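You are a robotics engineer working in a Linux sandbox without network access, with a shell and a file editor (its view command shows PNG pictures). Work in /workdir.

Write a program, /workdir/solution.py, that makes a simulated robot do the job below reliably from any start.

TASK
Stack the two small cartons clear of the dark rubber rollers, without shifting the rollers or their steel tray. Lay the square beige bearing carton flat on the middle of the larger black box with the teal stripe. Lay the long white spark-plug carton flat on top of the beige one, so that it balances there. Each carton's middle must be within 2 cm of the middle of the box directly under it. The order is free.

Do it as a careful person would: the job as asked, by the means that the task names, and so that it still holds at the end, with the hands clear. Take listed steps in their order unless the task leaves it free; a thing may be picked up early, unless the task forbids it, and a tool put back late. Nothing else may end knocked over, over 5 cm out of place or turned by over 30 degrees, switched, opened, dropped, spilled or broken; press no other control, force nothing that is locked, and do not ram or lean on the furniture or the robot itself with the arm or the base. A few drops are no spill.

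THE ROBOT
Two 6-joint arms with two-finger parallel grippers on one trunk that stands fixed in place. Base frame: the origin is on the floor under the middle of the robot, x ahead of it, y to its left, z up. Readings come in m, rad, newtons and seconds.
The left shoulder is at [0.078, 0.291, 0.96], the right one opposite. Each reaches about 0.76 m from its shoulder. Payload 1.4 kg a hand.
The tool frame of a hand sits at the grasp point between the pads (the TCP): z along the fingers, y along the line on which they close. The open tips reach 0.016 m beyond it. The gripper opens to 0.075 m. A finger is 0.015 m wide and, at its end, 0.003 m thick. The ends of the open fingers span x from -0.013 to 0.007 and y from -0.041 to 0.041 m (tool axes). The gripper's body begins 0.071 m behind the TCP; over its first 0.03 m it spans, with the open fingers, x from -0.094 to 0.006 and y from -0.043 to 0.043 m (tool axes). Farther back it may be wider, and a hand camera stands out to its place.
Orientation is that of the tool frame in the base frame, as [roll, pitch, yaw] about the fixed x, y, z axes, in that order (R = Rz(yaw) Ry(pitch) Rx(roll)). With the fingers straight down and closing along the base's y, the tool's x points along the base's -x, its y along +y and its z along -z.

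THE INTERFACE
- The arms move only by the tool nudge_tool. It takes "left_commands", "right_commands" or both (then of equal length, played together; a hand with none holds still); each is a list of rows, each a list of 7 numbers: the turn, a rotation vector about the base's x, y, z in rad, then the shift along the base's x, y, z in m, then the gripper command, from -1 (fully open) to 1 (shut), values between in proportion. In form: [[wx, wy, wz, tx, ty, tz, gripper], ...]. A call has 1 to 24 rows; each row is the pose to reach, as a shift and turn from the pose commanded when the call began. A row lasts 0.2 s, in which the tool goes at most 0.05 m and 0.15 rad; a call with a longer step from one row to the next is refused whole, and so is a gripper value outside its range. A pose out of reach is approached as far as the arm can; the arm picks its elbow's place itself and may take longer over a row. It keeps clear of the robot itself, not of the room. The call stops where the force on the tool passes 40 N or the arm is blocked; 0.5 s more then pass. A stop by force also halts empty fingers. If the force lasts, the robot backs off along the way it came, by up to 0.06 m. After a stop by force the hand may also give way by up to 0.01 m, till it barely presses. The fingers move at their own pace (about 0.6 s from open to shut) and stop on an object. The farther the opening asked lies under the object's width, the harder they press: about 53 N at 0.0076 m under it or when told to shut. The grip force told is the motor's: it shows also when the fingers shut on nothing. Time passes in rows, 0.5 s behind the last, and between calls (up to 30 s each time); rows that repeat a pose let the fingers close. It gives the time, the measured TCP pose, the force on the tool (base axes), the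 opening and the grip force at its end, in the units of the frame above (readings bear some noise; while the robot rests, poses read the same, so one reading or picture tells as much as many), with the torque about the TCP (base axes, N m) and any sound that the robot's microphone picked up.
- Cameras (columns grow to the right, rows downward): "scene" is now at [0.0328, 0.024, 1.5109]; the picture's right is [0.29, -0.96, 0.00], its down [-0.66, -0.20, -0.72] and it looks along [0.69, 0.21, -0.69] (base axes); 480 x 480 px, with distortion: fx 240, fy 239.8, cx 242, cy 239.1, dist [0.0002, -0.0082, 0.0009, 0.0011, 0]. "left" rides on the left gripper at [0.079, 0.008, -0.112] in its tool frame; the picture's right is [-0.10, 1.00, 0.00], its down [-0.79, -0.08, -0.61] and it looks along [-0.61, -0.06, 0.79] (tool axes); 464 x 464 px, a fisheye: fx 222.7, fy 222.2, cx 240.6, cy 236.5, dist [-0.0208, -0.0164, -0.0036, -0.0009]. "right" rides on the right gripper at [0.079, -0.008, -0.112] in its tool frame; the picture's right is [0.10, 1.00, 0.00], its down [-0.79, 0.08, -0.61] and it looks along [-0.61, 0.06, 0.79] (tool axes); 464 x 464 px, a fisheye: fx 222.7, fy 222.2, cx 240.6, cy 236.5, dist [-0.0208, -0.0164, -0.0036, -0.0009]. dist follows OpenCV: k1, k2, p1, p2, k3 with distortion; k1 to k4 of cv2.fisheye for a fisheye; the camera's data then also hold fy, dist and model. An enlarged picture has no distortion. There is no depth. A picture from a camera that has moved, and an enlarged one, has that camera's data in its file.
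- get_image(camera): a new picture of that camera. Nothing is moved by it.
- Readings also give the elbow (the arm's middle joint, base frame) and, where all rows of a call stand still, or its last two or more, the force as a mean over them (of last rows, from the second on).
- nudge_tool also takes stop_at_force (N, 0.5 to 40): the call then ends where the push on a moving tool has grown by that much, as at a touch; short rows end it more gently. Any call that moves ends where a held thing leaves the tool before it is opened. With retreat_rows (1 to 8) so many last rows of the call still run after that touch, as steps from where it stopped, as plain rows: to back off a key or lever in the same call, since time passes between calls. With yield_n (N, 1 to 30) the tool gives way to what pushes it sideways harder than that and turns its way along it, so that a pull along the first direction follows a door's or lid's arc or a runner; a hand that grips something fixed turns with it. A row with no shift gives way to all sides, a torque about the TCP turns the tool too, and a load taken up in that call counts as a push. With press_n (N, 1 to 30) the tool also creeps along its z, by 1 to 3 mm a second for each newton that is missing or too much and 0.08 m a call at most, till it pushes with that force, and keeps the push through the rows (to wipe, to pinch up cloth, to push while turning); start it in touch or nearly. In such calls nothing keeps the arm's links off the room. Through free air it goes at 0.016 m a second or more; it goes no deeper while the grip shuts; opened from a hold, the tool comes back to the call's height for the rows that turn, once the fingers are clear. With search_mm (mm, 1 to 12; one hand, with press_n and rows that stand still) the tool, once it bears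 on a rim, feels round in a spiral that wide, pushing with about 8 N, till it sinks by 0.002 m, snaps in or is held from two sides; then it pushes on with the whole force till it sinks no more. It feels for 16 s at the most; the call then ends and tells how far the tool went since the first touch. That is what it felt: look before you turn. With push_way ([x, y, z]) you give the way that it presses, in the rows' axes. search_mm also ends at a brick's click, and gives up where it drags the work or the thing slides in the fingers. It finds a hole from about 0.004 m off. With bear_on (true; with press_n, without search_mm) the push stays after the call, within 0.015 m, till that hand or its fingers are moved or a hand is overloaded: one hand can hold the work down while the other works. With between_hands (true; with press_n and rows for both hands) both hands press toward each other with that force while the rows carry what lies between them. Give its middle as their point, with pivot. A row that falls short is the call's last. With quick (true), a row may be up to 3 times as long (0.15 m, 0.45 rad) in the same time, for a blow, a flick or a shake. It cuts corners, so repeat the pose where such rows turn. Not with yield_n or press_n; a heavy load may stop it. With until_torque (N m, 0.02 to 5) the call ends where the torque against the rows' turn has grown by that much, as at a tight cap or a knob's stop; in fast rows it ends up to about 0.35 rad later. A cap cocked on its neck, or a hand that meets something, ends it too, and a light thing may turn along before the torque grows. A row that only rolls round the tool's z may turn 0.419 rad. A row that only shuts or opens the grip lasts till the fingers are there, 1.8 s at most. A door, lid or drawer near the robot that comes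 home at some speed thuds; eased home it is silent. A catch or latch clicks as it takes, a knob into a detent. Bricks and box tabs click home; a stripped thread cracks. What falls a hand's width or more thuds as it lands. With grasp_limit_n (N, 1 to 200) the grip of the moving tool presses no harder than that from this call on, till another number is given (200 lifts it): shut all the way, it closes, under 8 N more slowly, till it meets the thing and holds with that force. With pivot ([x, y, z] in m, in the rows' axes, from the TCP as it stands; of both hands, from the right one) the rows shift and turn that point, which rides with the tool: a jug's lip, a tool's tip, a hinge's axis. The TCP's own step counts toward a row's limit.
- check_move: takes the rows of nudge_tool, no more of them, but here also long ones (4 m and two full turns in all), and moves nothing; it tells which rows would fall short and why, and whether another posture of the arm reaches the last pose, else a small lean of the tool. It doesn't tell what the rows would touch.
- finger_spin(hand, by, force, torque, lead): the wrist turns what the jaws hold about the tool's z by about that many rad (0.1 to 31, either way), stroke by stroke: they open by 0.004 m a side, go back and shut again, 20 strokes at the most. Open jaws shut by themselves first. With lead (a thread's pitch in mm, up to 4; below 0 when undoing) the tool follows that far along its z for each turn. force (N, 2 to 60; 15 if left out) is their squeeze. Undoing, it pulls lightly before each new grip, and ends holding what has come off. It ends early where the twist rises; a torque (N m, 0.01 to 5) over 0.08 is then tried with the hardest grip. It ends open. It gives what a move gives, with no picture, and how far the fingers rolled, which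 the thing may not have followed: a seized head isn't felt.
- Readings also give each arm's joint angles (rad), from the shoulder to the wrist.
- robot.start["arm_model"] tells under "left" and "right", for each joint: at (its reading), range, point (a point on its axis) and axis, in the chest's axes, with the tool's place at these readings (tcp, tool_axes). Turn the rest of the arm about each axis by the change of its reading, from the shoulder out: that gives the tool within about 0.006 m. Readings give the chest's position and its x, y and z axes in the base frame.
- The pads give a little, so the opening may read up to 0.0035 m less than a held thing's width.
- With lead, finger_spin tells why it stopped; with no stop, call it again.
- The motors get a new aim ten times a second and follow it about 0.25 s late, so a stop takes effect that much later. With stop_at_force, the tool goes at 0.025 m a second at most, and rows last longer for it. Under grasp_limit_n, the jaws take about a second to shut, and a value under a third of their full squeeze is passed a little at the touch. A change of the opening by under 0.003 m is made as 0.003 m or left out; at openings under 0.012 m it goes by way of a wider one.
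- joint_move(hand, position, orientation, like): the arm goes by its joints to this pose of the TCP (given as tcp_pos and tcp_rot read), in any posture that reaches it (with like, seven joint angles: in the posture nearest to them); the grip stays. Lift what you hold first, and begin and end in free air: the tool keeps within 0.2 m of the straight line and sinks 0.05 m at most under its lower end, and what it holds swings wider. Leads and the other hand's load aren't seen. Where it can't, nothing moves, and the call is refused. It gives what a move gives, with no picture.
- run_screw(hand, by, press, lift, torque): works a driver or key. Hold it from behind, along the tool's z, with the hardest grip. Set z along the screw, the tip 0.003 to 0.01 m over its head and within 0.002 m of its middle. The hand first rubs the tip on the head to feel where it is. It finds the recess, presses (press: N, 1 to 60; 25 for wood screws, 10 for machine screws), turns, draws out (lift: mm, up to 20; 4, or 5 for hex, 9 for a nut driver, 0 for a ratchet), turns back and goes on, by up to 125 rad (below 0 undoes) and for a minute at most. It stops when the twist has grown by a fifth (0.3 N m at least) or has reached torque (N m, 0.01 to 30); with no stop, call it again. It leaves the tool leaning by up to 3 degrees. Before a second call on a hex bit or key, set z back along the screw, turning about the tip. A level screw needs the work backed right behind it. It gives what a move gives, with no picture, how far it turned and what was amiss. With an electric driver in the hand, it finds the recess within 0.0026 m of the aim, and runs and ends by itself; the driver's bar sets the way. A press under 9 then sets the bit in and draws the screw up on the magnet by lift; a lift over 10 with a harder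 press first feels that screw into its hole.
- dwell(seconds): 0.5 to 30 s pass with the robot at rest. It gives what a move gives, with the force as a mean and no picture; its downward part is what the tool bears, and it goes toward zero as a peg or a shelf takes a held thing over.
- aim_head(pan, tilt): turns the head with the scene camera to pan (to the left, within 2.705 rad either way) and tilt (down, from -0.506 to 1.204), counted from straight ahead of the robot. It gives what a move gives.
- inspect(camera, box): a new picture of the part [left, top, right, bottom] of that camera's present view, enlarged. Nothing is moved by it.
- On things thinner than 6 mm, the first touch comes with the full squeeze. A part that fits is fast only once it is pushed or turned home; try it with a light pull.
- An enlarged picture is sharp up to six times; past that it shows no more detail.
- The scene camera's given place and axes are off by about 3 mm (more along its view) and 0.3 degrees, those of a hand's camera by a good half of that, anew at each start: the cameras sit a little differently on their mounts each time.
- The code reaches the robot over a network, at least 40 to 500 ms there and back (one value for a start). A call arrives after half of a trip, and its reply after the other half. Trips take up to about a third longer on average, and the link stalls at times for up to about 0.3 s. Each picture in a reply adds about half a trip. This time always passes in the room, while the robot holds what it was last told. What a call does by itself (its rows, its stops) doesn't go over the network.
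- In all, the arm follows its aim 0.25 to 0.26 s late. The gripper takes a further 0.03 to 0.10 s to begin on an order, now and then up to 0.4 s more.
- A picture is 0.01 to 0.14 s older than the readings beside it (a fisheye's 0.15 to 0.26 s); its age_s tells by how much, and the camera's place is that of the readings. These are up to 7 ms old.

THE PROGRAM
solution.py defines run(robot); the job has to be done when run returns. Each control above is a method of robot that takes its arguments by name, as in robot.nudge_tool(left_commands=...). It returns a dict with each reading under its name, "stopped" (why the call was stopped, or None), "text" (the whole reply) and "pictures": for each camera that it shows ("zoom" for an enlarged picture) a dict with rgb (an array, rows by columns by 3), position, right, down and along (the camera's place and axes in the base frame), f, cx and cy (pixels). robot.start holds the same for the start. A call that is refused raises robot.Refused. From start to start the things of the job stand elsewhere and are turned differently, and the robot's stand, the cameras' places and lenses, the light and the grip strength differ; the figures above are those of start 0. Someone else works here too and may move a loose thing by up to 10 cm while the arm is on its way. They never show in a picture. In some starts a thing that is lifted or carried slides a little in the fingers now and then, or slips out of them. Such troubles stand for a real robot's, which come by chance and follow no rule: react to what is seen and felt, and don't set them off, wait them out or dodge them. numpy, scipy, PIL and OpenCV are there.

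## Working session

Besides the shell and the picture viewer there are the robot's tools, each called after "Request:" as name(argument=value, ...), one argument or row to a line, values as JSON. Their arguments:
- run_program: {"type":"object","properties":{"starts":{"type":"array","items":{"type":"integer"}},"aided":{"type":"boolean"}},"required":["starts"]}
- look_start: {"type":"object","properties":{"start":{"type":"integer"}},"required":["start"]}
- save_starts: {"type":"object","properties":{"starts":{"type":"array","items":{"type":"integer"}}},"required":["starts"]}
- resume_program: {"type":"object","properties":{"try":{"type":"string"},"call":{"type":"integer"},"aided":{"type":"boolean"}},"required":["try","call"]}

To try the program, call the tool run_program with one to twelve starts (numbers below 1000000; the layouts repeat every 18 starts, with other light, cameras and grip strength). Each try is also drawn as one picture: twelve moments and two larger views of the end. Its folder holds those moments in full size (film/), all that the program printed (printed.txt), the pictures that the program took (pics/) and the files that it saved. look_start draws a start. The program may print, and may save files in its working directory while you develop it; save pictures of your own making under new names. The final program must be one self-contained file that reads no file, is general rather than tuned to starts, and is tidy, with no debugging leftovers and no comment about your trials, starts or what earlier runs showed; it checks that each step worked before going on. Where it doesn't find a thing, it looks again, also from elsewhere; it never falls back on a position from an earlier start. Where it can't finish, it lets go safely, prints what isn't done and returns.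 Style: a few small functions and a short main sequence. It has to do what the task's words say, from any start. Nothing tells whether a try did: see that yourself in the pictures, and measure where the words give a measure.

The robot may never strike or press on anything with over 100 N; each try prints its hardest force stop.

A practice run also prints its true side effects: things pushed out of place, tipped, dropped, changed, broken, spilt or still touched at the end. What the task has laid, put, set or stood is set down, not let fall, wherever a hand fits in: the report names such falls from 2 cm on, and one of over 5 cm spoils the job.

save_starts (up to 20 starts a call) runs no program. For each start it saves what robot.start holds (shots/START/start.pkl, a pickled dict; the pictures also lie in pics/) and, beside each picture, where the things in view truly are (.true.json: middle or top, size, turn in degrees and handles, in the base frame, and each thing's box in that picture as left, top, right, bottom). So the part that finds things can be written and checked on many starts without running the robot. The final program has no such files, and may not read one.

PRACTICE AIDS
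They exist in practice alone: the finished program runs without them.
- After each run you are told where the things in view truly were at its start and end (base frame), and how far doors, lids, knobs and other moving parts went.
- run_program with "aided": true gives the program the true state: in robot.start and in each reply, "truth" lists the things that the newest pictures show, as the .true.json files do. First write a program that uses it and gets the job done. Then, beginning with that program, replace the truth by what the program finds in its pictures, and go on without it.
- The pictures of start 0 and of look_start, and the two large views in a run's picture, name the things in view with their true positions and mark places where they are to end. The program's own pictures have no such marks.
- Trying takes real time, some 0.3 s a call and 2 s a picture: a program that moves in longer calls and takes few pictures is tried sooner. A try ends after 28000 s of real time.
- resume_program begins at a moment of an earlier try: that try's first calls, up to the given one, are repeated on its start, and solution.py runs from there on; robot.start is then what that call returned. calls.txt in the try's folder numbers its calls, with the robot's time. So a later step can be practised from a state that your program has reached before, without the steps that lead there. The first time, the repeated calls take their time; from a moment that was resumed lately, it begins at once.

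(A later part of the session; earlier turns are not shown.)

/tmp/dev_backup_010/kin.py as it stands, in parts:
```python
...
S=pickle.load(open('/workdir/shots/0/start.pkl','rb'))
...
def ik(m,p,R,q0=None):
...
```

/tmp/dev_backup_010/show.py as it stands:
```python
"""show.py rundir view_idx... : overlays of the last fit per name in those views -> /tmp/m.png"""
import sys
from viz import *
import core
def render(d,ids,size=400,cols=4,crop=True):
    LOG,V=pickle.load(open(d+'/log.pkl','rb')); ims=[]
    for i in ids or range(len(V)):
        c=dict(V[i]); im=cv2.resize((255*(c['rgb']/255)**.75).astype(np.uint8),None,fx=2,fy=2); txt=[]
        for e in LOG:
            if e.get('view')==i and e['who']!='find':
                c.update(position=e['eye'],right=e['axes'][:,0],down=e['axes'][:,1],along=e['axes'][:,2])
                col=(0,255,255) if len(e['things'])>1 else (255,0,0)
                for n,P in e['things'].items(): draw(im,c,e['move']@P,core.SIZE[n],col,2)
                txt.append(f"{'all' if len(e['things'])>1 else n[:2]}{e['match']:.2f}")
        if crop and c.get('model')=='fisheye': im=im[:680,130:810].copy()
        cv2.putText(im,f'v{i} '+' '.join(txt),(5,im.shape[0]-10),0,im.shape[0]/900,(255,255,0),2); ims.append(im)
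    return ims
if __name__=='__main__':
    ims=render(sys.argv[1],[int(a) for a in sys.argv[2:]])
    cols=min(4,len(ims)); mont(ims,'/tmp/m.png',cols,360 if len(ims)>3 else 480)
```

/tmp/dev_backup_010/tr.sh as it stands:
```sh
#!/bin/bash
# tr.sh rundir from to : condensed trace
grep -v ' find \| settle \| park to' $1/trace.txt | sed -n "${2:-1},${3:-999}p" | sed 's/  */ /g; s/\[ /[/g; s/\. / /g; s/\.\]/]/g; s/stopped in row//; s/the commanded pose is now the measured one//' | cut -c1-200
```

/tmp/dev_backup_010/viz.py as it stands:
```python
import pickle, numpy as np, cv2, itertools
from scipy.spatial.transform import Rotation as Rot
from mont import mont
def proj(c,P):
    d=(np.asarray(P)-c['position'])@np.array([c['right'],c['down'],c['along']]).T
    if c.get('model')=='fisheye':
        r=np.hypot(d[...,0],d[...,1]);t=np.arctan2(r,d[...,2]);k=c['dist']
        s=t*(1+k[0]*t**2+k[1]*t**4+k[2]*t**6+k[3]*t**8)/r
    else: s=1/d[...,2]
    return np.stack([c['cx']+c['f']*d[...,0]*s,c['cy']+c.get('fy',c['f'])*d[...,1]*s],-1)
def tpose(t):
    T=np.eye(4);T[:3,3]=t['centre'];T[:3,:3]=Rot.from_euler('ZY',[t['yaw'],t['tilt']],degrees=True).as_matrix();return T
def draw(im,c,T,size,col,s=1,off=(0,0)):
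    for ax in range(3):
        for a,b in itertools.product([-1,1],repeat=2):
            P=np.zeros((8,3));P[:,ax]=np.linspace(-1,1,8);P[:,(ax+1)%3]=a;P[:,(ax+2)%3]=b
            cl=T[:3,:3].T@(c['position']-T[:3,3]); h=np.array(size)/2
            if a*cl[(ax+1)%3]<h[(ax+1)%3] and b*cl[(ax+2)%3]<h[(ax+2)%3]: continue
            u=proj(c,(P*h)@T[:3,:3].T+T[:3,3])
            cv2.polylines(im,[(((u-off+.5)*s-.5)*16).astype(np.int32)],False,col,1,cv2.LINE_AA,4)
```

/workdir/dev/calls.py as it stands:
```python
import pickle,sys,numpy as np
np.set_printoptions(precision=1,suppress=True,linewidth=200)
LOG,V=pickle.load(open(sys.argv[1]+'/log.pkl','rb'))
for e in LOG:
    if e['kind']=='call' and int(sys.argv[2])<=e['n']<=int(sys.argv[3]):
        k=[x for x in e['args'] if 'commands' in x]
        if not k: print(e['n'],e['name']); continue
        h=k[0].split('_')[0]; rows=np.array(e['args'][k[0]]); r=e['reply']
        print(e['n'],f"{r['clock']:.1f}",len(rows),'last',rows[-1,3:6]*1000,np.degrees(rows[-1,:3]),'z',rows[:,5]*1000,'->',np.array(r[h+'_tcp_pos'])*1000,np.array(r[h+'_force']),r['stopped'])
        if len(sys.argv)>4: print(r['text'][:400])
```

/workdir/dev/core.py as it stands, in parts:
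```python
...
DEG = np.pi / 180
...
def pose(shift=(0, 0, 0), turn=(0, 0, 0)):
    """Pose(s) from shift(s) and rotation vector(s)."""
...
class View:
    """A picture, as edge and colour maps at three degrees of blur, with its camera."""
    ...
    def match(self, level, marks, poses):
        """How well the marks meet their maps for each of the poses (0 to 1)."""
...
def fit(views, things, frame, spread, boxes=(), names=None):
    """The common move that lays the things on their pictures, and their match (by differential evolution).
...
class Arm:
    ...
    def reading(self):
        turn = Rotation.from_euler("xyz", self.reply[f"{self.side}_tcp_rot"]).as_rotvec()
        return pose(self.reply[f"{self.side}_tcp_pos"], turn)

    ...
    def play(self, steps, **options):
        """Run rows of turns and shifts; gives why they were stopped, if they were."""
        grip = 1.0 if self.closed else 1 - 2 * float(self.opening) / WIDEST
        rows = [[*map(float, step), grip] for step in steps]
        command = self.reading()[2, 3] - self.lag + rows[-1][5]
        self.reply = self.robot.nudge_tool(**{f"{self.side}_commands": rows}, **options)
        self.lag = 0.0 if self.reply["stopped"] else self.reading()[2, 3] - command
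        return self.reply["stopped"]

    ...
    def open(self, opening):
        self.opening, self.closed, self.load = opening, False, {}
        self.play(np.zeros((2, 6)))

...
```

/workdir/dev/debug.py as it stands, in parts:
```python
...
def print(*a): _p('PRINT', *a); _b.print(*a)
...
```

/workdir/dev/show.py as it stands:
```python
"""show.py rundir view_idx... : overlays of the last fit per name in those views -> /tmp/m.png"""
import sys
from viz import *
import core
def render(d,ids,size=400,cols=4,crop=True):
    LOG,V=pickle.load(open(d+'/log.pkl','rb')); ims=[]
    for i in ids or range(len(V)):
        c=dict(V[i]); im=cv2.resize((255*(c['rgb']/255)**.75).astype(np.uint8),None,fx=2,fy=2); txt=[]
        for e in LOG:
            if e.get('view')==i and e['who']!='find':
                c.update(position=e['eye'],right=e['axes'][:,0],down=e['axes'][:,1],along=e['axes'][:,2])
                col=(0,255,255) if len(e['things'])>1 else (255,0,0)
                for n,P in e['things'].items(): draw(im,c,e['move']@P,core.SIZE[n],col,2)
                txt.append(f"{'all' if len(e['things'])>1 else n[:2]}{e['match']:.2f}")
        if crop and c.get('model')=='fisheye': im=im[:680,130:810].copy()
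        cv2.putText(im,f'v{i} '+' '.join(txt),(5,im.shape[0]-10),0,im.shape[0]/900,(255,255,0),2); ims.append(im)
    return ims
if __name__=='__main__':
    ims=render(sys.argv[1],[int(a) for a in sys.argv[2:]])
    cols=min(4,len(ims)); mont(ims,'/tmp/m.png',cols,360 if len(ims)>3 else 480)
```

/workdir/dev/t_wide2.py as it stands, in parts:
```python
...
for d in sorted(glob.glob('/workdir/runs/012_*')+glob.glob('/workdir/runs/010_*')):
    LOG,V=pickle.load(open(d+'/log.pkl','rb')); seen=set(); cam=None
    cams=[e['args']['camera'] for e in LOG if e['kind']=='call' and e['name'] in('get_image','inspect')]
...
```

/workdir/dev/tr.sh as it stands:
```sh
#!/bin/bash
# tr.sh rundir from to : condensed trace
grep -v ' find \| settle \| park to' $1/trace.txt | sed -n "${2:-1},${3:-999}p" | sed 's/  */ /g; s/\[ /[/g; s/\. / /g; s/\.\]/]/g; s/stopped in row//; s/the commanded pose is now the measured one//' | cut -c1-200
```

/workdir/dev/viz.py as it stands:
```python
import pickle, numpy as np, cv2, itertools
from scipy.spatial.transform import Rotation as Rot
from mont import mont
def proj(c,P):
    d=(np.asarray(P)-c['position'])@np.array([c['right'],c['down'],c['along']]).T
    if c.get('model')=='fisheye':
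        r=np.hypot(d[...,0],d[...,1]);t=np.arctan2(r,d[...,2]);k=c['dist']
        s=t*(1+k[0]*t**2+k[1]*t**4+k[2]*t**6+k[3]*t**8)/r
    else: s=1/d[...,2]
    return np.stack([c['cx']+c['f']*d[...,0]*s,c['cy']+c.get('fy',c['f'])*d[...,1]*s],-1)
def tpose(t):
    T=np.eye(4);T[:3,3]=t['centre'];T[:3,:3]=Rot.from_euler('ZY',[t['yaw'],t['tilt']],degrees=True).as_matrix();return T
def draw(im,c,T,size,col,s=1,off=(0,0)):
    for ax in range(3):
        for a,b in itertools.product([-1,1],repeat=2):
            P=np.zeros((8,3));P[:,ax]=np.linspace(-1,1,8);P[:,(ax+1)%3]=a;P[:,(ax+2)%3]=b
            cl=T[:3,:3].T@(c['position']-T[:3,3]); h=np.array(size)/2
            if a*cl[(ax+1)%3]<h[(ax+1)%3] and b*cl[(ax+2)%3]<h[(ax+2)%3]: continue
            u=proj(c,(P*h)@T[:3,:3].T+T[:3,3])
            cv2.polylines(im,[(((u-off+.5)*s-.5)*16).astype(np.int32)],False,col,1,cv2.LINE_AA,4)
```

```bash
cd /workdir/dev; rm -f /tmp/m.png; python3 show.py ../runs/013_start9 2 3 7 9 10 11 12 13; cat kin.py | head -60; python3 calls.py ../runs/013_start9 6 11
```

```text
import numpy as np, pickle
from scipy.spatial.transform import Rotation as Rot
from scipy.optimize import least_squares
S=pickle.load(open('/workdir/shots/0/start.pkl','rb'))
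def fk(m,q,chest=np.array([0,0,0.96])):
    R=np.eye(3);t=np.zeros(3)
    for a,p,qq,q0 in zip(m['axis'],m['point'],q,m['at']):
        a=np.array(a);p=np.array(p)
        if not a.any(): continue
        r=Rot.from_rotvec(a/np.linalg.norm(a)*(qq-q0)).as_matrix()
        t=t+R@(p-r@p);R=R@r
    return R@np.array(m['tcp'])+t+chest, R@np.array(m['tool_axes']).T
def tool(head,tilt):
    return Rot.from_euler('z',head).as_matrix()@Rot.from_euler('y',-tilt).as_matrix()@np.diag([-1.,1,-1])
def ik(m,p,R,q0=None):
    idx=[0,1,3,4,5,6]
    rg=np.array(m['range'])[idx]
    def f(x):
        q=np.zeros(7);q[idx]=x
        a,b=fk(m,q)
        return np.r_[a-p,0.2*Rot.from_matrix(b@R.T).as_rotvec()]
    x0=np.array(m['at'] if q0 is None else q0)[idx]
    r=least_squares(f,x0,bounds=(rg[:,0],rg[:,1]))
    q=np.zeros(7);q[idx]=r.x
    return q,np.linalg.norm(r.fun)
if __name__=='__main__':
    np.set_printoptions(precision=4,suppress=True)
    for h in ['left','right']:
        m=S['arm_model'][h]
        print(fk(m,m['at']))
        q=np.zeros(7);q[5]=np.pi/2
        R=np.eye(3);t=np.zeros(3)
        for a,p,qq,q0 in zip(m['axis'],m['point'],q,m['at']):
            a=np.array(a);p=np.array(p)
            if not a.any(): continue
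            print('pt',R@p+t,'ax',R@a)
            r=Rot.from_rotvec(a/np.linalg.norm(a)*(qq-q0)).as_matrix()
            t=t+R@(p-r@p);R=R@r
        print(fk(m,q))
    for nm,p in dict(A=(.643,-.022,.842),B=(.643,.028,.842),C=(.643,-.072,.842),D=(.693,-.072,.842),sA=(.537,-.04,.85),sB=(.537,.01,.85),sC=(.537,-.09,.85),sD=(.587,-.09,.85)).items():
        for h,hs in [('left',[0,-10,-20]),('right',[0,10,20])]:
            out=[]
            for hd in hs:
                for tl in range(10,90,2):
                    q,e=ik(S['arm_model'][h],np.array(p),tool(np.radians(hd),np.radians(tl)))
                    if e<1e-4 and q[3]>0.45: break
                out.append((hd,tl))
            print(nm,h,out)
6 11.9 8 last [108.3 159.8  -1.2] [  3.9 -28.6  14.3] z [-0.2 -0.3 -0.5 -0.7 -0.9 -1.  -1.2 -1.2] -> [ 325.  -169.5  998.2] [-2.4 -1.3 -2. ] None
7 14.8 11 last [277.5 103.4 -38.2] [ -1.1 -11.7 -16.5] z [ -3.8  -7.6 -11.5 -15.3 -19.1 -22.9 -26.7 -30.6 -34.4 -38.2 -38.2] -> [603.  -66.6 954.1] [2.  0.5 0.2] None
8 get_image
9 18.3 8 last [  2.9 -20.1 -76.5] [-2.1  1.4  1.5] z [-10.9 -21.8 -32.8 -43.7 -54.6 -65.5 -76.5 -76.5] -> [607.5 -85.4 889.8] [-13.   -6.5  -2.1] None
10 19.6 3 last [  0.5  -1.5 -18.2] [-0.8  2.   1.1] z [ -9.1 -18.2 -18.2] -> [610.4 -86.5 874.6] [-3.7 -0.7 -0.2] None
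11 get_image
```

View /tmp/m.png

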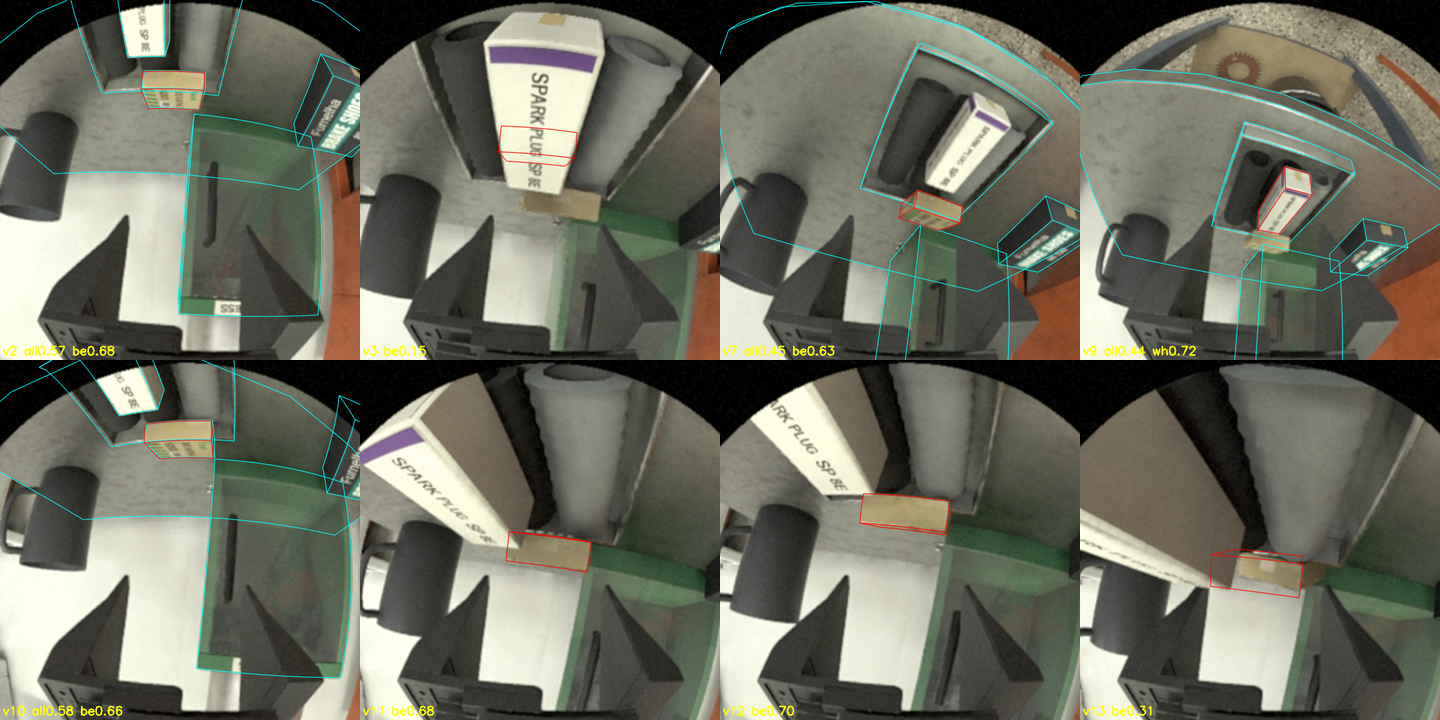

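```bash
cd /workdir/dev; cat > t_joint.py <<'E'
"""true minus read joint angles at each hand look with a good all-fit"""
import pickle,glob,sys
from core import *
from kin import S,fk,ik
np.set_printoptions(precision=1,suppress=True,linewidth=200)
d=sys.argv[1]; side=sys.argv[2]; N=int(sys.argv[3])
LOG,V=pickle.load(open(d+'/log.pkl','rb')); last=None; done=set(); W=None; m=S['arm_model'][side]; prevq=None; dq=None
for e in LOG:
    if e['kind']=='world': W=e['world']
    if e['kind']=='call' and side+'_commands' in e['args']:
        q=np.array(e['reply'][side+'_joint angles'])
        dq=None if last is None else q-np.array(last[side+'_joint angles']); last=e['reply']
    if e['kind']=='call' and e['name']=='get_image': cam=e['args']['camera']
    if e['kind']=='fit' and cam==side and e['who'] in('locate','sight') and e['view'] not in done and len(done)<N:
        done.add(e['view'])
        R=pose(last[side+'_tcp_pos'],Rotation.from_euler('xyz',last[side+'_tcp_rot']).as_rotvec())
        v=View(V[e['view']]); v.eye,v.axes=e['eye'],e['axes']
        things={n:inv(R)@W[n] for n in e['every']}
        best=max((fit([v],things,np.eye(4),np.repeat((r,6*r),3),e['boxes']) for r in (.01,.015,.015)),key=lambda b:b[1])
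        T=R@inv(best[0]); q=np.array(last[side+'_joint angles'])
        q0,_=ik(m,R[:3,3],R[:3,:3],q); q1,r=ik(m,T[:3,3],T[:3,:3],q)
        idx=[0,1,3,4,5,6]
        print(f"v{e['view']} {best[1]:.2f} eye",e['eye']*1000,'err',(T-R)[:3,3]*1000,'dq',np.degrees(q1-q0)[idx],'q',np.degrees(q)[idx].round(),'last',np.degrees(dq)[idx].round(), f"age {V[e['view']].get('age_s',0):.2f}")
E
python3 t_joint.py ../runs/013_start9 right 22; echo; python3 t_joint.py ../runs/013_start15 right 12
```

```text
v2 0.57 eye [  80.3   -6.7 -109.5] err [ 3.4 16.3 46.1] dq [  2.  -10.1  13.  -11.1   3.1   1.2] q [ 27.  64.  17.  65. 109.  21.] last [ -1.  75. -95.  13.  13.  10.] age 0.23
v3 0.49 eye [  78.3   -7.4 -112.7] err [-7.3  8.   8.6] dq [ 1.7 -5.4  9.9 -7.9  2.6  1.1] q [ 25.  56.  50.  40. 108.  17.] last [-0.  3. -3.  1. -1. -1.] age 0.23
v7 0.51 eye [  77.7   -7.7 -112.6] err [ 2.4  9.7 20.7] dq [ 1.6 -7.1  9.5 -8.1  2.7  1.3] q [20. 56. 36. 69. 94.  3.] last [ -4.  63. -78.  16.  -0.  -3.] age 0.25
v9 0.49 eye [  78.3   -7.4 -112.2] err [-3.9  6.9  7. ] dq [ 2.  -4.   5.  -4.9  3.   1.5] q [22. 27. 82. 50. 92.  7.] last [ -2.  34. -30.  -3.   0.  -1.] age 0.26
v10 0.58 eye [  77.    -6.3 -111.8] err [-2.8 10.5 31.7] dq [ 1.7 -7.5 10.2 -8.5  2.9  1.2] q [ 30.  59.  31.  52. 121.  28.] last [  5.  65. -77.  -3.  29.  18.] age 0.26
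v11 0.49 eye [  78.1   -7.1 -112.7] err [-9.9  9.3  9.7] dq [ 1.9 -5.5 10.1 -7.6  2.9  1.4] q [ 29.  61.  45.  38. 123.  25.] last [-1.  1.  1. -1.  0. -1.] age 0.24
v12 0.54 eye [  77.8   -6.9 -112.1] err [-5.  11.7 22.7] dq [  1.8 -12.7  22.4 -14.1   2.9   1.6] q [ 29.  74.  16.  56. 123.  25.] last [  0.   8. -12.   7.   0.   0.] age 0.23
v13 0.39 eye [  78.3   -7.4 -112.6] err [-11.9   8.6  10.2] dq [ 2.  -6.6 12.3 -8.2  3.7  2. ] q [ 28.  67.  39.  38. 122.  25.] last [ 0. -1.  3. -2.  0.  0.] age 0.23
v17 0.44 eye [  80.2   -7.4 -109.6] err [10.8 14.2 39.3] dq [  1.7 -11.4  15.3 -12.4   2.8   1.2] q [21. 64. 17. 78. 94.  3.] last [ -6.  70. -94.  25.  -1.  -5.] age 0.23
v19 0.46 eye [  78.5   -6.9 -112.9] err [-1.7  6.6  4.3] dq [ 1.7 -3.7  5.2 -5.6  2.5  1.3] q [22. 26. 87. 48. 92.  7.] last [ -3.  32. -28.  -3.  -0.  -2.] age 0.24
v20 0.57 eye [  78.1   -7.1 -112.8] err [-5.1  7.4  8.5] dq [ 2.  -4.1  5.8 -5.3  3.3  1.6] q [ 25.  33.  71.  47. 100.  23.] last [  2.  40. -40.  -4.   9.  15.] age 0.24
v21 0.55 eye [  78.4   -7.3 -112.3] err [-4.5  7.1  7.6] dq [ 1.9 -4.1  6.3 -5.7  3.2  1.6] q [ 26.  39.  69.  47. 101.  23.] last [ 0.  1. -0. -0.  0.  0.] age 0.23
v22 0.51 eye [  78.5   -7.3 -112.6] err [-5.   8.8  7.6] dq [ 2.  -4.1  6.4 -6.   3.   1.5] q [ 25.  42.  72.  41. 101.  22.] last [-0.  0.  2. -2.  0. -0.] age 0.23
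v23 0.52 eye [  78.3   -7.4 -112.4] err [-4.9  8.3  7.5] dq [ 1.9 -4.1  6.6 -6.3  2.9  1.5] q [ 24.  45.  71.  38. 100.  21.] last [ 0.  1. -0.  1. -0. -0.] age 0.23
v24 0.48 eye [  78.1   -7.4 -112.6] err [-4.1  6.1  6.6] dq [ 1.7 -4.1  6.4 -5.8  3.   1.5] q [ 25.  43.  68.  46. 100.  21.] last [ 0. -3. -3.  8.  0.  0.] age 0.23
v25 0.49 eye [  78.    -7.5 -112.6] err [-5.5  5.9  6.3] dq [ 1.8 -4.8  8.3 -7.9  3.3  1.1] q [30. 42. 69. 40. 97. 14.] last [ 5. -0.  1. -5. -4. -7.] age 0.25
v26 0.43 eye [  78.2   -7.6 -112.4] err [-4.8  6.3  6.6] dq [ 1.7 -4.3  7.2 -6.7  3.   1.4] q [33. 47. 63. 42. 91.  6.] last [ 3.  5. -6.  2. -5. -9.] age 0.24
v27 0.45 eye [  78.1   -7.6 -112.4] err [-4.7  6.3  5.8] dq [ 1.7 -4.   6.9 -6.3  3.3  1.3] q [37. 53. 57. 42. 87. -3.] last [ 4.  6. -6.  0. -5. -8.] age 0.23
v28 0.49 eye [  78.5   -7.7 -112.8] err [-5.9  7.9  5.5] dq [ 1.8 -4.2  7.6 -7.   3.   1.2] q [36. 56. 57. 38. 84. -4.] last [-1. -1.  1. -1. -0. -0.] age 0.24
v32 0.44 eye [  80.6   -7.7 -107.1] err [ 8.9 12.3 41.9] dq [  1.7 -10.3  12.6 -10.8   2.9   1.2] q [19. 62. 17. 77. 90.  5.] last [ -5.  71. -94.  23.  -1.  -4.] age 0.25
v34 0.41 eye [  78.2   -7.5 -112.6] err [-6.1  9.2  7.4] dq [ 2.2 -4.1  5.7 -5.3  3.1  1.9] q [39. 41. 62. 59. 97. 23.] last [ 14.  47. -52.   6.   4.  14.] age 0.24
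v35 0.51 eye [  78.    -7.3 -112.6] err [-5.1  5.4 13. ] dq [ 1.2 -7.1 12.3 -9.6  2.4  0.4] q [15. 53. 41. 40. 86. 21.] last [ -9.  60. -69. -13.  -8.  12.] age 0.24

v2 0.55 eye [  77.9   -7.7 -114. ] err [-17.8 -15.8 -45.7] dq [ 0.2  2.5  3.1  3.8  2.6 -0.5] q [ 27.  60.  21.  63. 109.  22.] last [  0.  71. -91.  12.  14.  10.] age 0.20
v3 0.55 eye [  79.1   -7.8 -113. ] err [ -1.8  -4.5 -14. ] dq [ 0.4  5.4 -8.8  7.6  2.4 -0.6] q [ 26.  51.  46.  39. 105.  22.] last [ 0.  1. -1.  1.  0.  0.] age 0.21
v4 0.52 eye [  79.2   -7.7 -113. ] err [ -1.4  -3.6 -14. ] dq [ 0.5  4.2 -6.4  6.8  2.7 -0.3] q [ 26.  44.  66.  24. 105.  22.] last [ 0. -1.  1. -0.  0.  0.] age 0.19
v5 0.51 eye [  79.2   -7.6 -112.8] err [ -2.7  -3.9 -13.2] dq [ 0.6  3.8 -5.8  6.6  3.   0. ] q [ 25.  49.  65.  21. 105.  21.] last [-0.  3. -1. -1. -0. -0.] age 0.20
v6 0.48 eye [  78.9   -7.9 -113.2] err [ -4.5  -5.9 -11.8] dq [ 0.7  3.6 -6.1  7.5  3.9 -0.1] q [ 25.  49.  64.  22. 105.  21.] last [ 0. -0. -0. -1.  0.  0.] age 0.19
v7 0.45 eye [  79.2   -7.4 -113.2] err [ -8.4  -5.8 -12.8] dq [ 0.8  2.5 -3.8  6.2  3.8  0.7] q [ 25.  53.  64.  19. 105.  21.] last [ 0.  0.  0. -0.  0. -0.] age 0.19
v8 0.44 eye [  78.9   -7.8 -113.3] err [ -7.8  -5.9 -12.9] dq [ 0.7  2.4 -3.6  5.8  3.7  0.8] q [ 25.  54.  62.  19. 105.  21.] last [ 0. -0.  2. -1. -0.  0.] age 0.22
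v9 0.48 eye [  78.8   -7.7 -112.9] err [ -8.4  -6.3 -12.6] dq [ 0.8  2.4 -3.6  5.9  4.   0.5] q [ 25.  54.  61.  20. 105.  21.] last [ 0. -0. -1.  1.  0.  0.] age 0.20
v10 0.49 eye [  78.8   -7.9 -113.2] err [  0.7  -6.2 -14.9] dq [ 0.1  5.3 -8.5  7.8  2.1 -0.7] q [ 25.  52.  59.  28. 104.  21.] last [ 0. -2. -2.  7.  0.  0.] age 0.19
v11 0.39 eye [  79.    -7.5 -113.1] err [ -4.7  -9.2 -14.3] dq [ 0.4  2.7 -4.1  6.4  3.4  0.3] q [ 29.  47.  68.  17. 102.  17.] last [  5.  -4.   9. -10.  -3.  -4.] age 0.19
v12 0.45 eye [  78.9   -7.5 -113.1] err [  3.4  -8.3 -18.3] dq [-0.1  3.8 -5.5  6.2  2.3 -1. ] q [33. 47. 74.  7. 96. 11.] last [  4.  -1.   5. -11.  -5.  -6.] age 0.19
v13 0.49 eye [  78.9   -7.1 -113. ] err [  5.5  -9.6 -19.9] dq [-0.5  3.3 -4.5  5.7  1.8 -1.1] q [38. 46. 80. -4. 94.  7.] last [  5.  -1.   6. -10.  -3.  -4.] age 0.19
```

```bash
cd /workdir/dev; cat >> t_joint.py <<'E'
        DATA.append((e['view'],best[1],q,R,T,e['eye']))
from scipy.optimize import least_squares
def pred(x,q,R):
    o=np.zeros(7); o[idx]=x[:6]
    a,A=fk(m,q); b,B=fk(m,q+o)
    return R[:3,3]+b-a, B@A.T@R[:3,:3]
def res(x):
    out=[]
    for v,mt,q,R,T,eye in DATA:
        p,P=pred(x,q,R); out.append(np.r_[(T[:3,3]-p)*1000,Rotation.from_matrix(T[:3,:3]@P.T).as_rotvec()/DEG*2])
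    return np.array(out)
r=least_squares(lambda x:res(x).ravel(),np.zeros(6),loss='cauchy',f_scale=2)
print('offsets',np.degrees(r.x))
for D,e in zip(DATA,res(r.x)): print(D[0],f'q4 {np.degrees(D[2][3]):.0f} moved {norm(D[5]-np.median([k[5] for k in DATA],0))*1000:.1f}',e[:3],e[3:]/2)
E
sed -i 's/^LOG,V=/DATA=[]; LOG,V=/' t_joint.py; python3 t_joint.py ../runs/013_start9 right 22 | grep -v eye;  python3 t_joint.py ../runs/013_start15 right 18 | grep -v eye
```

```text
offsets [ 1.7 -4.2  6.8 -6.3  2.8  1.3]
2 q4 17 moved 3.8 [ 0.1  2.5 31. ] [ 1.9 -4.1  0.2]
3 q4 50 moved 0.1 [-4.8 -2.5 -4.2] [-0.1  0.3  0.2]
7 q4 36 moved 0.6 [-0.4 -0.4 12.8] [ 0.8 -1.7 -0. ]
9 q4 82 moved 0.4 [1.4 2.9 6.5] [-0.  -0.1  0.1]
10 q4 31 moved 1.8 [-1.5 -1.8 16.5] [ 1.  -1.8 -0. ]
11 q4 45 moved 0.3 [-6.6 -2.  -5.3] [-0.4  0.6  0. ]
12 q4 16 moved 0.8 [-8.3 -3.6  6. ] [ 0.5 -0.7 -0.1]
13 q4 39 moved 0.1 [-10.2  -3.9  -5.8] [-0.7  0.6 -0.6]
17 q4 17 moved 3.6 [ 4.2  1.9 28.6] [ 1.8 -4.4  0.2]
19 q4 87 moved 0.7 [4.2 3.3 4.7] [ 0.5 -0.3  0.2]
20 q4 71 moved 0.4 [-0.2  1.6  3.6] [-0.2 -0.1 -0.2]
21 q4 69 moved 0.3 [-0.1  0.7  1.7] [-0.2 -0.  -0.2]
22 q4 72 moved 0.3 [-0.   2.3  0.7] [-0.1 -0.1  0. ]
23 q4 71 moved 0.2 [-0.1  1.5 -0.5] [-0.1 -0.   0. ]
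24 q4 68 moved 0.2 [-0.  -0.6  0.2] [-0.1  0.2 -0.3]
25 q4 69 moved 0.2 [-0.  -0.5 -0.9] [-0.1 -0.8  0. ]
26 q4 63 moved 0.2 [ 0.3 -0.9 -1.2] [-0.1 -0.1 -0.2]
27 q4 57 moved 0.3 [ 0.2 -1.7 -3.1] [-0.5  0.1 -0.2]
28 q4 57 moved 0.5 [-1.  -0.5 -4.1] [-0.3 -0.1  0.1]
32 q4 17 moved 6.0 [ 2.5  0.3 31.1] [ 1.6 -4.6  0.1]
34 q4 62 moved 0.1 [-2.2  3.3  3.4] [-0.   0.  -0.1]
35 q4 41 moved 0.3 [-4.1 -6.1 -0. ] [-0.2 -0.7  0.4]
offsets [ 0.4  3.1 -4.4  5.7  2.8 -0.4]
2 q4 21 moved 1.3 [ -8.   -6.1 -32.3] [-2.2  4.4 -0.1]
3 q4 46 moved 0.3 [4.2 3.  0.7] [ 0.2 -0.   0.3]
4 q4 66 moved 0.4 [ 2.2  2.8 -0.2] [0.  0.2 0.1]
5 q4 65 moved 0.4 [1.4 2.6 1.3] [ 0.1 -0.  -0.3]
6 q4 64 moved 0.3 [-0.2  0.7  3. ] [-0.8  0.1 -0.6]
7 q4 64 moved 0.4 [-3.7  0.8  2.5] [-0.1  0.1 -1.1]
8 q4 62 moved 0.2 [-2.8  0.9  2.4] [ 0.1 -0.1 -1.1]
9 q4 61 moved 0.1 [-3.4  0.5  2.7] [-0.3 -0.1 -1. ]
10 q4 59 moved 0.3 [ 6.   0.9 -0.7] [0.2 0.4 0.3]
11 q4 68 moved 0.2 [-2.  -2.8  1. ] [-0.2  0.3 -0.9]
12 q4 74 moved 0.2 [ 4.1 -2.8 -1.1] [-0.2  0.1  0.2]
13 q4 80 moved 0.6 [ 4.2 -5.3 -1.3] [-0.   0.2  0.3]
14 q4 82 moved 0.3 [ 4.3 -6.2 -0.8] [-0.2  0.1  0.3]
15 q4 57 moved 0.5 [ 5.4 -3.6  0.2] [0.2 0.1 0.5]
18 q4 99 moved 0.5 [ 1.5 -1.9 -5.3] [-0.  -0.3  0.1]
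19 q4 103 moved 0.4 [-0.3  0.3 -3.4] [ 0.  -0.3  0.4]
20 q4 104 moved 0.4 [-0.6  0.3 -2.1] [ 0.2 -0.3  0.3]
21 q4 104 moved 0.6 [ 0.1  0.1 -1.1] [ 0.2 -0.3  0.3]
```

```bash
cd /workdir/dev; ./tr.sh ../runs/013_start600006 3 36; python3 t_joint.py ../runs/013_start600006 left 14 | cut -c1-150
```

```text
WORLD black [545.6 194.6 820 ] tray [559.1 11.1 812.5] beige [632.9 29 839.8] [-180 -23 -0] white [525.7 11.2 850 ] [180 0 0]
STEP ('left', 'beige', array([545.6, 194.6, 840 ])) black cost 1.7 open 75 rel [174 0 0] left err [0 0 0] [0 0 0] right err [0 0 0] [0 0 0]
 13s #6 l pick to [330 130 1000] hd -14 tl 29 x1 off [-3.8 4.3 -1.3] 0.6 lag -1 w 74.9 F [-1.3 2 -0.7]
 16s #7 l pick to [588.9 37.4 960 ] hd -5 tl 44 x1 off [-2.8 -4 4 ] 1.0 lag 3 w 74.9 F [-7.7 3.8 -2.8]
 truth beari [643 28 842] 0/20 brake [557 194 820] -2/0 spark [537 10 850] 0/0
 v2 locate all 0.56 d [-14.3 -5.3 6.3] [-1.2 -2.3 0.8]
 v2 sight beige 0.67 d [1.6 -0.9 -0.7] [-0.3 -0.4 -1.1]
 19s #9 l approach to [610.1 33.9 908.8] hd -7 tl 47 x1 off [-1 -0.1 -0.3] 1.1 lag 2 w 74.9 F [-7.1 2.7 -1.8]
 21s #10 l approach to [612.1 33.4 902.8] hd -7 tl 47 x1 off [2.5 -0.5 4.1] 0.9 lag 7 w 74.9 F [-1.9 0.9 1 ]
 truth beari [643 28 842] 0/20 brake [557 194 820] -2/0 spark [537 10 850] 0/0
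 v3 sight beige 0.68 d [-0.6 -0.2 1.6] [-0.2 -0.5 0.2]
 23s #12 l approach to [620.4 31.4 878.8] hd -7 tl 47 x1 off [-2.3 3 -4.1] 0.6 lag 2 w 74.9 F [-4.7 3.5 -0.6]
 30s #16 l approach to [622.4 30.9 872.8] hd -7 tl 47 x4 off [0.4 0.5 2.7] 0.2 lag 7 w 74.9 F [-5.8 2.9 0.9]
 truth beari [643 28 842] 0/20 brake [557 194 820] -2/0 spark [537 10 850] 0/0
 v4 sight beige 0.74 d [-1.2 -0.8 0.2] [-0.2 0 1 ]
 32s #18 l approach to [628.9 29.4 853.8] hd -7 tl 47 x1 off [0.7 -0.2 -0.7] 0.2 lag 6 w 74.9 F [-7.7 4.5 0.8]
 39s #22 l approach to [631 28.9 847.8] hd -7 tl 47 x4 off [-4 2.5 -7.6] 0.8 lag 3 w 74.9 F [-7.2 4 0.1]
 truth beari [643 28 842] 0/20 brake [557 194 820] -2/0 spark [537 10 850] 0/0
 v5 sight beige 0.56 d [10.7 0.4 -0.3] [0.2 -0.1 1 ]
 47s #27 l approach to [631 28.9 847.8] hd -7 tl 47 x4 off [-1.2 0.5 -1.2] 0.3 lag 6 w 74.9 F [-7.5 4.6 1.3]
 truth beari [646 27 841] -1/20 brake [557 194 820] -2/0 spark [539 10 850] -1/0
 v6 sight beige 0.67 d [-5.7 -3.9 0.2] [0.3 -0.5 0.3]
 54s #32 l approach to [631 28.9 847.8] hd -7 tl 47 x4 off [-0.8 1.2 -2.7] 0.3 lag 2 w 74.9 F [-7.4 3.8 0.2]
 truth beari [646 27 841] -1/20 brake [557 194 820] -2/0 spark [539 10 850] -1/0
 v7 sight beige 0.64 d [-1.4 -0 -0 ] [0.1 -0.2 -1.5]
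 shut 0.0554 7.8
 60s #35 l carry to [625.1 30.5 893 ] hd -6 tl 47 x1 off [-4.8 3.5 -27.4] 3.0 lag -24 w 55.4 F [-0.3 1.3 -3.8]
 truth beari [633 31 858] -4/23 brake [557 194 820] -2/0 spark [539 10 850] -1/0
 v8 check_hold beige 0.75 d [-3.3 -1.9 2.7] [0.6 -7.7 1.3]
 v8 locate all 0.42 d [0.5 0.4 -1.5] [-0 -0.4 -0 ]
 62s #37 l carry to [601.4 72.3 867.1] hd -7 tl 53 x1 off [-1 -4.1 9.8] 0.7 lag -15 w 55.4 F [5.4 -3.1 -1.4]
 truth beari [610 62 872] -5/13 brake [557 194 820] -2/0 spark [539 10 850] -1/0
 v9 check_hold beige 0.58 d [-0.9 -0.5 -1.4] [0.2 1.6 -0.5]
 v9 locate all 0.45 d [0.7 3.2 2.3] [0.1 -0.1 -0.3]
v2 0.56 eye [  79.1    6.6 -113.1] err [-14.3   6.7  -5.1] dq [-0.6 -3.3  5.8 -0.7 -2.4  0.8] q [ 30.  45.  53.  39. 105.  19.] last [ -5.  52. -55. -
v3 0.52 eye [  79.     6.5 -112.8] err [-15.    7.7  -5.9] dq [-0.8 -3.5  6.4 -0.9 -2.9  0.6] q [ 29.  53.  55.  25. 107.  16.] last [ 0. -0.  2. -4. 
v4 0.51 eye [  79.     6.7 -113. ] err [-14.    8.4  -6.3] dq [-0.8 -3.5  6.6 -1.4 -2.8  0.6] q [ 29.  57.  53.  23. 106.  16.] last [ 0.  0. -1.  0. 
v5 0.40 eye [  78.6    6.2 -112.7] err [-14.6   8.9  -6.9] dq [-0.8 -3.4  6.8 -1.4 -2.7  0.5] q [ 29.  61.  53.  19. 106.  16.] last [ 0. -0.  3. -1. 
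v6 0.43 eye [  78.9    6.8 -112.6] err [-13.4   9.   -8. ] dq [-1.  -3.3  6.6 -1.  -3.2 -0.1] q [ 28.  64.  45.  23. 106.  15.] last [ 0.  1. -1.  1. 
v7 0.40 eye [  78.4    6.2 -112.3] err [-14.8   8.8  -7.3] dq [-0.9 -4.1  8.3 -2.5 -3.3 -0.4] q [ 29.  63.  48.  22. 106.  16.] last [ 0. -1.  1. -0. 
v8 0.42 eye [  78.9    6.4 -112.7] err [-14.4  10.7  -8. ] dq [-1.  -3.9  7.9 -1.9 -2.7  0.7] q [ 29.  61.  46.  28. 106.  16.] last [ 0. -3. -1.  6. 
v9 0.46 eye [  79.1    6.6 -112.5] err [-15.    7.4  -8.2] dq [-0.7 -2.4  4.7 -0.4 -2.6  0.7] q [ 27.  43.  81.   1. 106.  13.] last [ -2. -18.  35. -
v10 0.44 eye [  78.8    6.1 -112.3] err [-15.6   6.4  -8.1] dq [-0.8 -2.1  4.2 -0.4 -2.6  0.7] q [ 23.  35. 102. -17. 103.   8.] last [ -4.  -9.  21. 
v11 0.46 eye [  78.6    6.6 -112.8] err [-15.6   5.1  -7.8] dq [-0.8 -1.9  3.5  0.2 -2.6  0.8] q [ 19.  28. 116. -29. 100.   4.] last [ -4.  -7.  15. 
v12 0.38 eye [  78.5    6.3 -112.6] err [-15.9   4.4  -6.9] dq [-1.3 -1.9  3.7 -0.5 -3.4  1.1] q [ 15.  23. 130. -44.  96.   1.] last [ -5.  -5.  14. 
v13 0.40 eye [  78.7    6.6 -112.8] err [-14.9   3.5  -6.6] dq [-1.2 -1.7  3.3 -0.3 -3.4  0.6] q [ 14.  26. 129. -45.  97.   2.] last [-0.  2. -0.  0.
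v16 0.55 eye [  78.8    6.4 -113. ] err [-14.5  10.5  -3.8] dq [-0.7 -4.1  7.  -1.4 -2.2  0.9] q [ 37.  44.  52.  56. 112.  30.] last [  2.  47. -55. 
v17 0.51 eye [  79.4    6.5 -112.7] err [-15.1   8.7  -4.2] dq [-0.5 -3.6  6.5 -1.4 -2.1  0.9] q [ 37.  46.  57.  48. 110.  30.] last [-0.  0.  3. -3.
offsets [-0.8 -2.4  4.1  0.7 -2.7  0.7]
2 q4 53 moved 0.4 [-0.9 -0.8  0.8] [-0.1 -0.7  0.1]
3 q4 55 moved 0.2 [-2.5  0.2 -0. ] [-0.3 -0.3 -0.2]
4 q4 53 moved 0.4 [-1.7  0.9 -1.1] [-0.2 -0.5 -0.1]
5 q4 53 moved 0.4 [-2.3  1.4 -2.2] [-0.1 -0.4 -0.1]
6 q4 45 moved 0.4 [-2.2  2.  -3.5] [ 0.2 -0.  -0.8]
7 q4 48 moved 0.6 [-3.3  1.6 -2.7] [ 0.1 -0.6 -1.1]
8 q4 46 moved 0.1 [-2.6  3.5 -3.5] [-0.1 -0.3  0.2]
9 q4 81 moved 0.4 [ 0.3 -0.6 -0.9] [-0.1 -0.5 -0. ]
10 q4 102 moved 0.5 [ 2.1 -0.6  0.2] [-0.2 -0.7  0.1]
11 q4 116 moved 0.3 [ 3.6 -0.6  1.3] [-0.2 -0.6  0.2]
12 q4 130 moved 0.4 [4.4 0.7 2.7] [-0.8 -0.9 -0. ]
13 q4 129 moved 0.3 [5.5 0.1 2.2] [-0.4 -0.9 -0.3]
16 q4 52 moved 0.3 [-1.3  1.5  1. ] [-0.2 -1.   0.3]
17 q4 57 moved 0.6 [-1.4 -0.8  0.1] [-0.2 -1.   0.1]
```

```bash
cd /workdir/dev; rm -f /tmp/m.png; python3 show.py ../runs/013_start600006 2 3 4 5 6 7 8 13
```

```text
(no output)
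```

View /tmp/m.png

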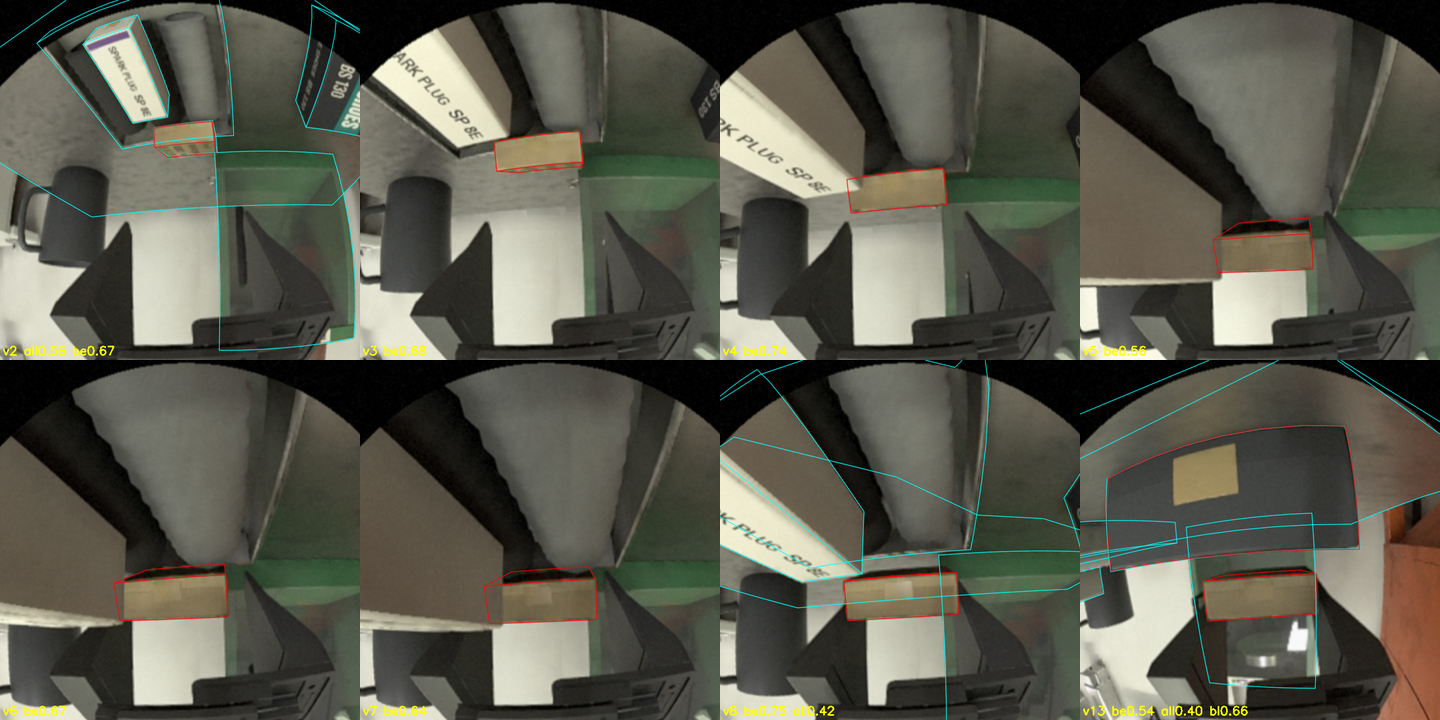

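```bash
cd /workdir/dev; cat > t_miss.py <<'E'
import pickle,glob,sys,re,numpy as np
from collections import defaultdict
np.set_printoptions(precision=1,suppress=True,linewidth=200)
G=defaultdict(list)
for d in sorted(sum([glob.glob(f'/workdir/runs/{p}_*') for p in sys.argv[1:]],[])):
    if d.endswith('012_start8'): continue
    LOG,V=pickle.load(open(d+'/log.pkl','rb'))
    calls={e['n']:e for e in LOG if e['kind']=='call'}
    who={}
    for line in open(d+'/trace.txt'):
        m=re.match(r'\s+\d+s #(\d+) (.) (\w+) to .* x(\d+) off \[(.*?)\]',line)
        if m:
            for i in range(int(m[1])-int(m[4])+1,int(m[1])+1): who[i]=m[3]
    pos={};prev={}
    for n,e in calls.items():
        r=e['reply']; k=[x for x in e['args'] if 'commands' in x]
        if k:
            h=k[0].split('_')[0]; rows=np.array(e['args'][k[0]]); p=np.array(r[h+'_tcp_pos'])
            if not abs(rows[:,:6]).any(): pos[h]=p; continue
            back=len(rows)==5 and rows[0,5]>rows[-1,5]+.01
            L=np.linalg.norm(rows[-1,3:6])
            kind='back' if back else 'down%s'%('<12' if L<.012 else '<36' if L<.036 else 'long') if rows[-1,5]<-.5*L else 'other'
            if who.get(n) in('approach','lay'): G[who[n],kind,'after '+prev.get(h,'')[:4]].append((p-pos[h]-rows[-1,3:6])*1000)
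            pos[h]=p; prev[h]=kind
for k in sorted(G):
    x=np.array(G[k])
    if len(x)>3: print(k,len(x),'mean',x.mean(0),'sd',x.std(0),'z pct',np.percentile(x[:,2],[0,5,50,95,100]))
E
python3 t_miss.py 012 013
```

```text
('approach', 'back', 'after back') 162 mean [ 0.   0.1 -0.3] sd [1.4 1.  3.3] z pct [-16.6  -4.8  -0.2   4.6   7.8]
('approach', 'back', 'after down') 91 mean [ 0.1 -0.1  0.6] sd [1.5 1.  3.1] z pct [-8.5 -4.5  0.7  5.5  8.8]
('approach', 'back', 'after othe') 17 mean [-0.3 -0.6  3.8] sd [1.9 2.2 7.9] z pct [-20.5  -5.2   3.6  17.3  18.2]
('approach', 'down<12', 'after back') 4 mean [ 0.6 -0.5  0.2] sd [1.6 0.9 2.2] z pct [-2.3 -2.2  0.1  2.7  2.8]
('approach', 'down<12', 'after down') 18 mean [-0.   0.3 -0.2] sd [0.7 0.9 2.4] z pct [-4.2 -3.1 -0.4  2.5  7.1]
('approach', 'down<36', 'after back') 62 mean [ 0.1 -0.1  0.4] sd [1.8 1.3 5.2] z pct [-21.4  -4.3   0.3   7.   21.8]
('approach', 'down<36', 'after down') 29 mean [-1.1 -0.1 -1.7] sd [1.9 1.2 4. ] z pct [-10.3  -7.1  -2.2   3.7   8.9]
('approach', 'down<36', 'after othe') 4 mean [-0.4 -0.4  6.9] sd [1.1 0.7 5.9] z pct [ 1.2  1.3  5.5 14.5 15.5]
('approach', 'downlong', 'after othe') 33 mean [1.1 0.2 2.4] sd [2.3 2.4 4. ] z pct [-7.5 -3.8  2.8  7.8 12.2]
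('approach', 'other', 'after back') 6 mean [ 0.6 -0.4 -2. ] sd [0.9 1.4 1.3] z pct [-4.2 -3.9 -1.7 -0.4 -0.3]
('approach', 'other', 'after down') 4 mean [ 1.1 -0.2 -3.9] sd [ 3.6  2.1 10.7] z pct [-16.  -14.9  -6.4  10.6  13.1]
('approach', 'other', 'after othe') 4 mean [-1.   0.  -4.6] sd [ 4.1  1.5 17. ] z pct [-32.5 -28.2   1.2  10.8  11.7]
('lay', 'back', 'after back') 4 mean [ 0.6 -0.   1.4] sd [0.7 0.6 2.2] z pct [-0.1 -0.1  0.3  4.5  5.2]
('lay', 'back', 'after down') 24 mean [-1.   0.   0.2] sd [2.1 1.5 3.1] z pct [-5.3 -4.5  0.3  5.9  6.2]
('lay', 'back', 'after othe') 4 mean [-0.8 -1.1  3.7] sd [0.8 0.7 5.6] z pct [-1.5 -1.1  1.6 11.4 13. ]
('lay', 'down<12', 'after back') 5 mean [1.8 0.4 1.1] sd [1.6 1.  2.1] z pct [-1.6 -1.2  0.8  4.   4.8]
('lay', 'down<12', 'after down') 19 mean [0.6 0.5 0.8] sd [1.3 0.9 2.3] z pct [-2.6 -2.4 -0.1  4.5  5.6]
('lay', 'down<12', 'after othe') 6 mean [ 0.7  0.4 10. ] sd [1.3 1.4 3.1] z pct [ 3.9  5.1 10.6 13.3 13.6]
('lay', 'down<36', 'after back') 6 mean [ 0.  -0.1 -0.6] sd [1.  0.6 2. ] z pct [-2.8 -2.7 -1.3  2.4  2.8]
('lay', 'down<36', 'after down') 10 mean [-0.1  1.3 -1.5] sd [2.3 1.6 3. ] z pct [-5.9 -5.1 -1.7  3.1  5.1]
('lay', 'down<36', 'after othe') 23 mean [-0.9  0.5  5.1] sd [1.6 1.4 5.8] z pct [-11.7  -2.7   6.5  13.2  13.8]
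('lay', 'other', 'after down') 34 mean [ 2.1  0.1 -5.2] sd [1.5 1.3 3.6] z pct [-11.7 -11.1  -6.   -0.2   1.6]
('lay', 'other', 'after othe') 4 mean [1.1 0.4 6.8] sd [1.5 0.7 6.7] z pct [-1.8 -0.9  6.2 15.3 16.5]
```

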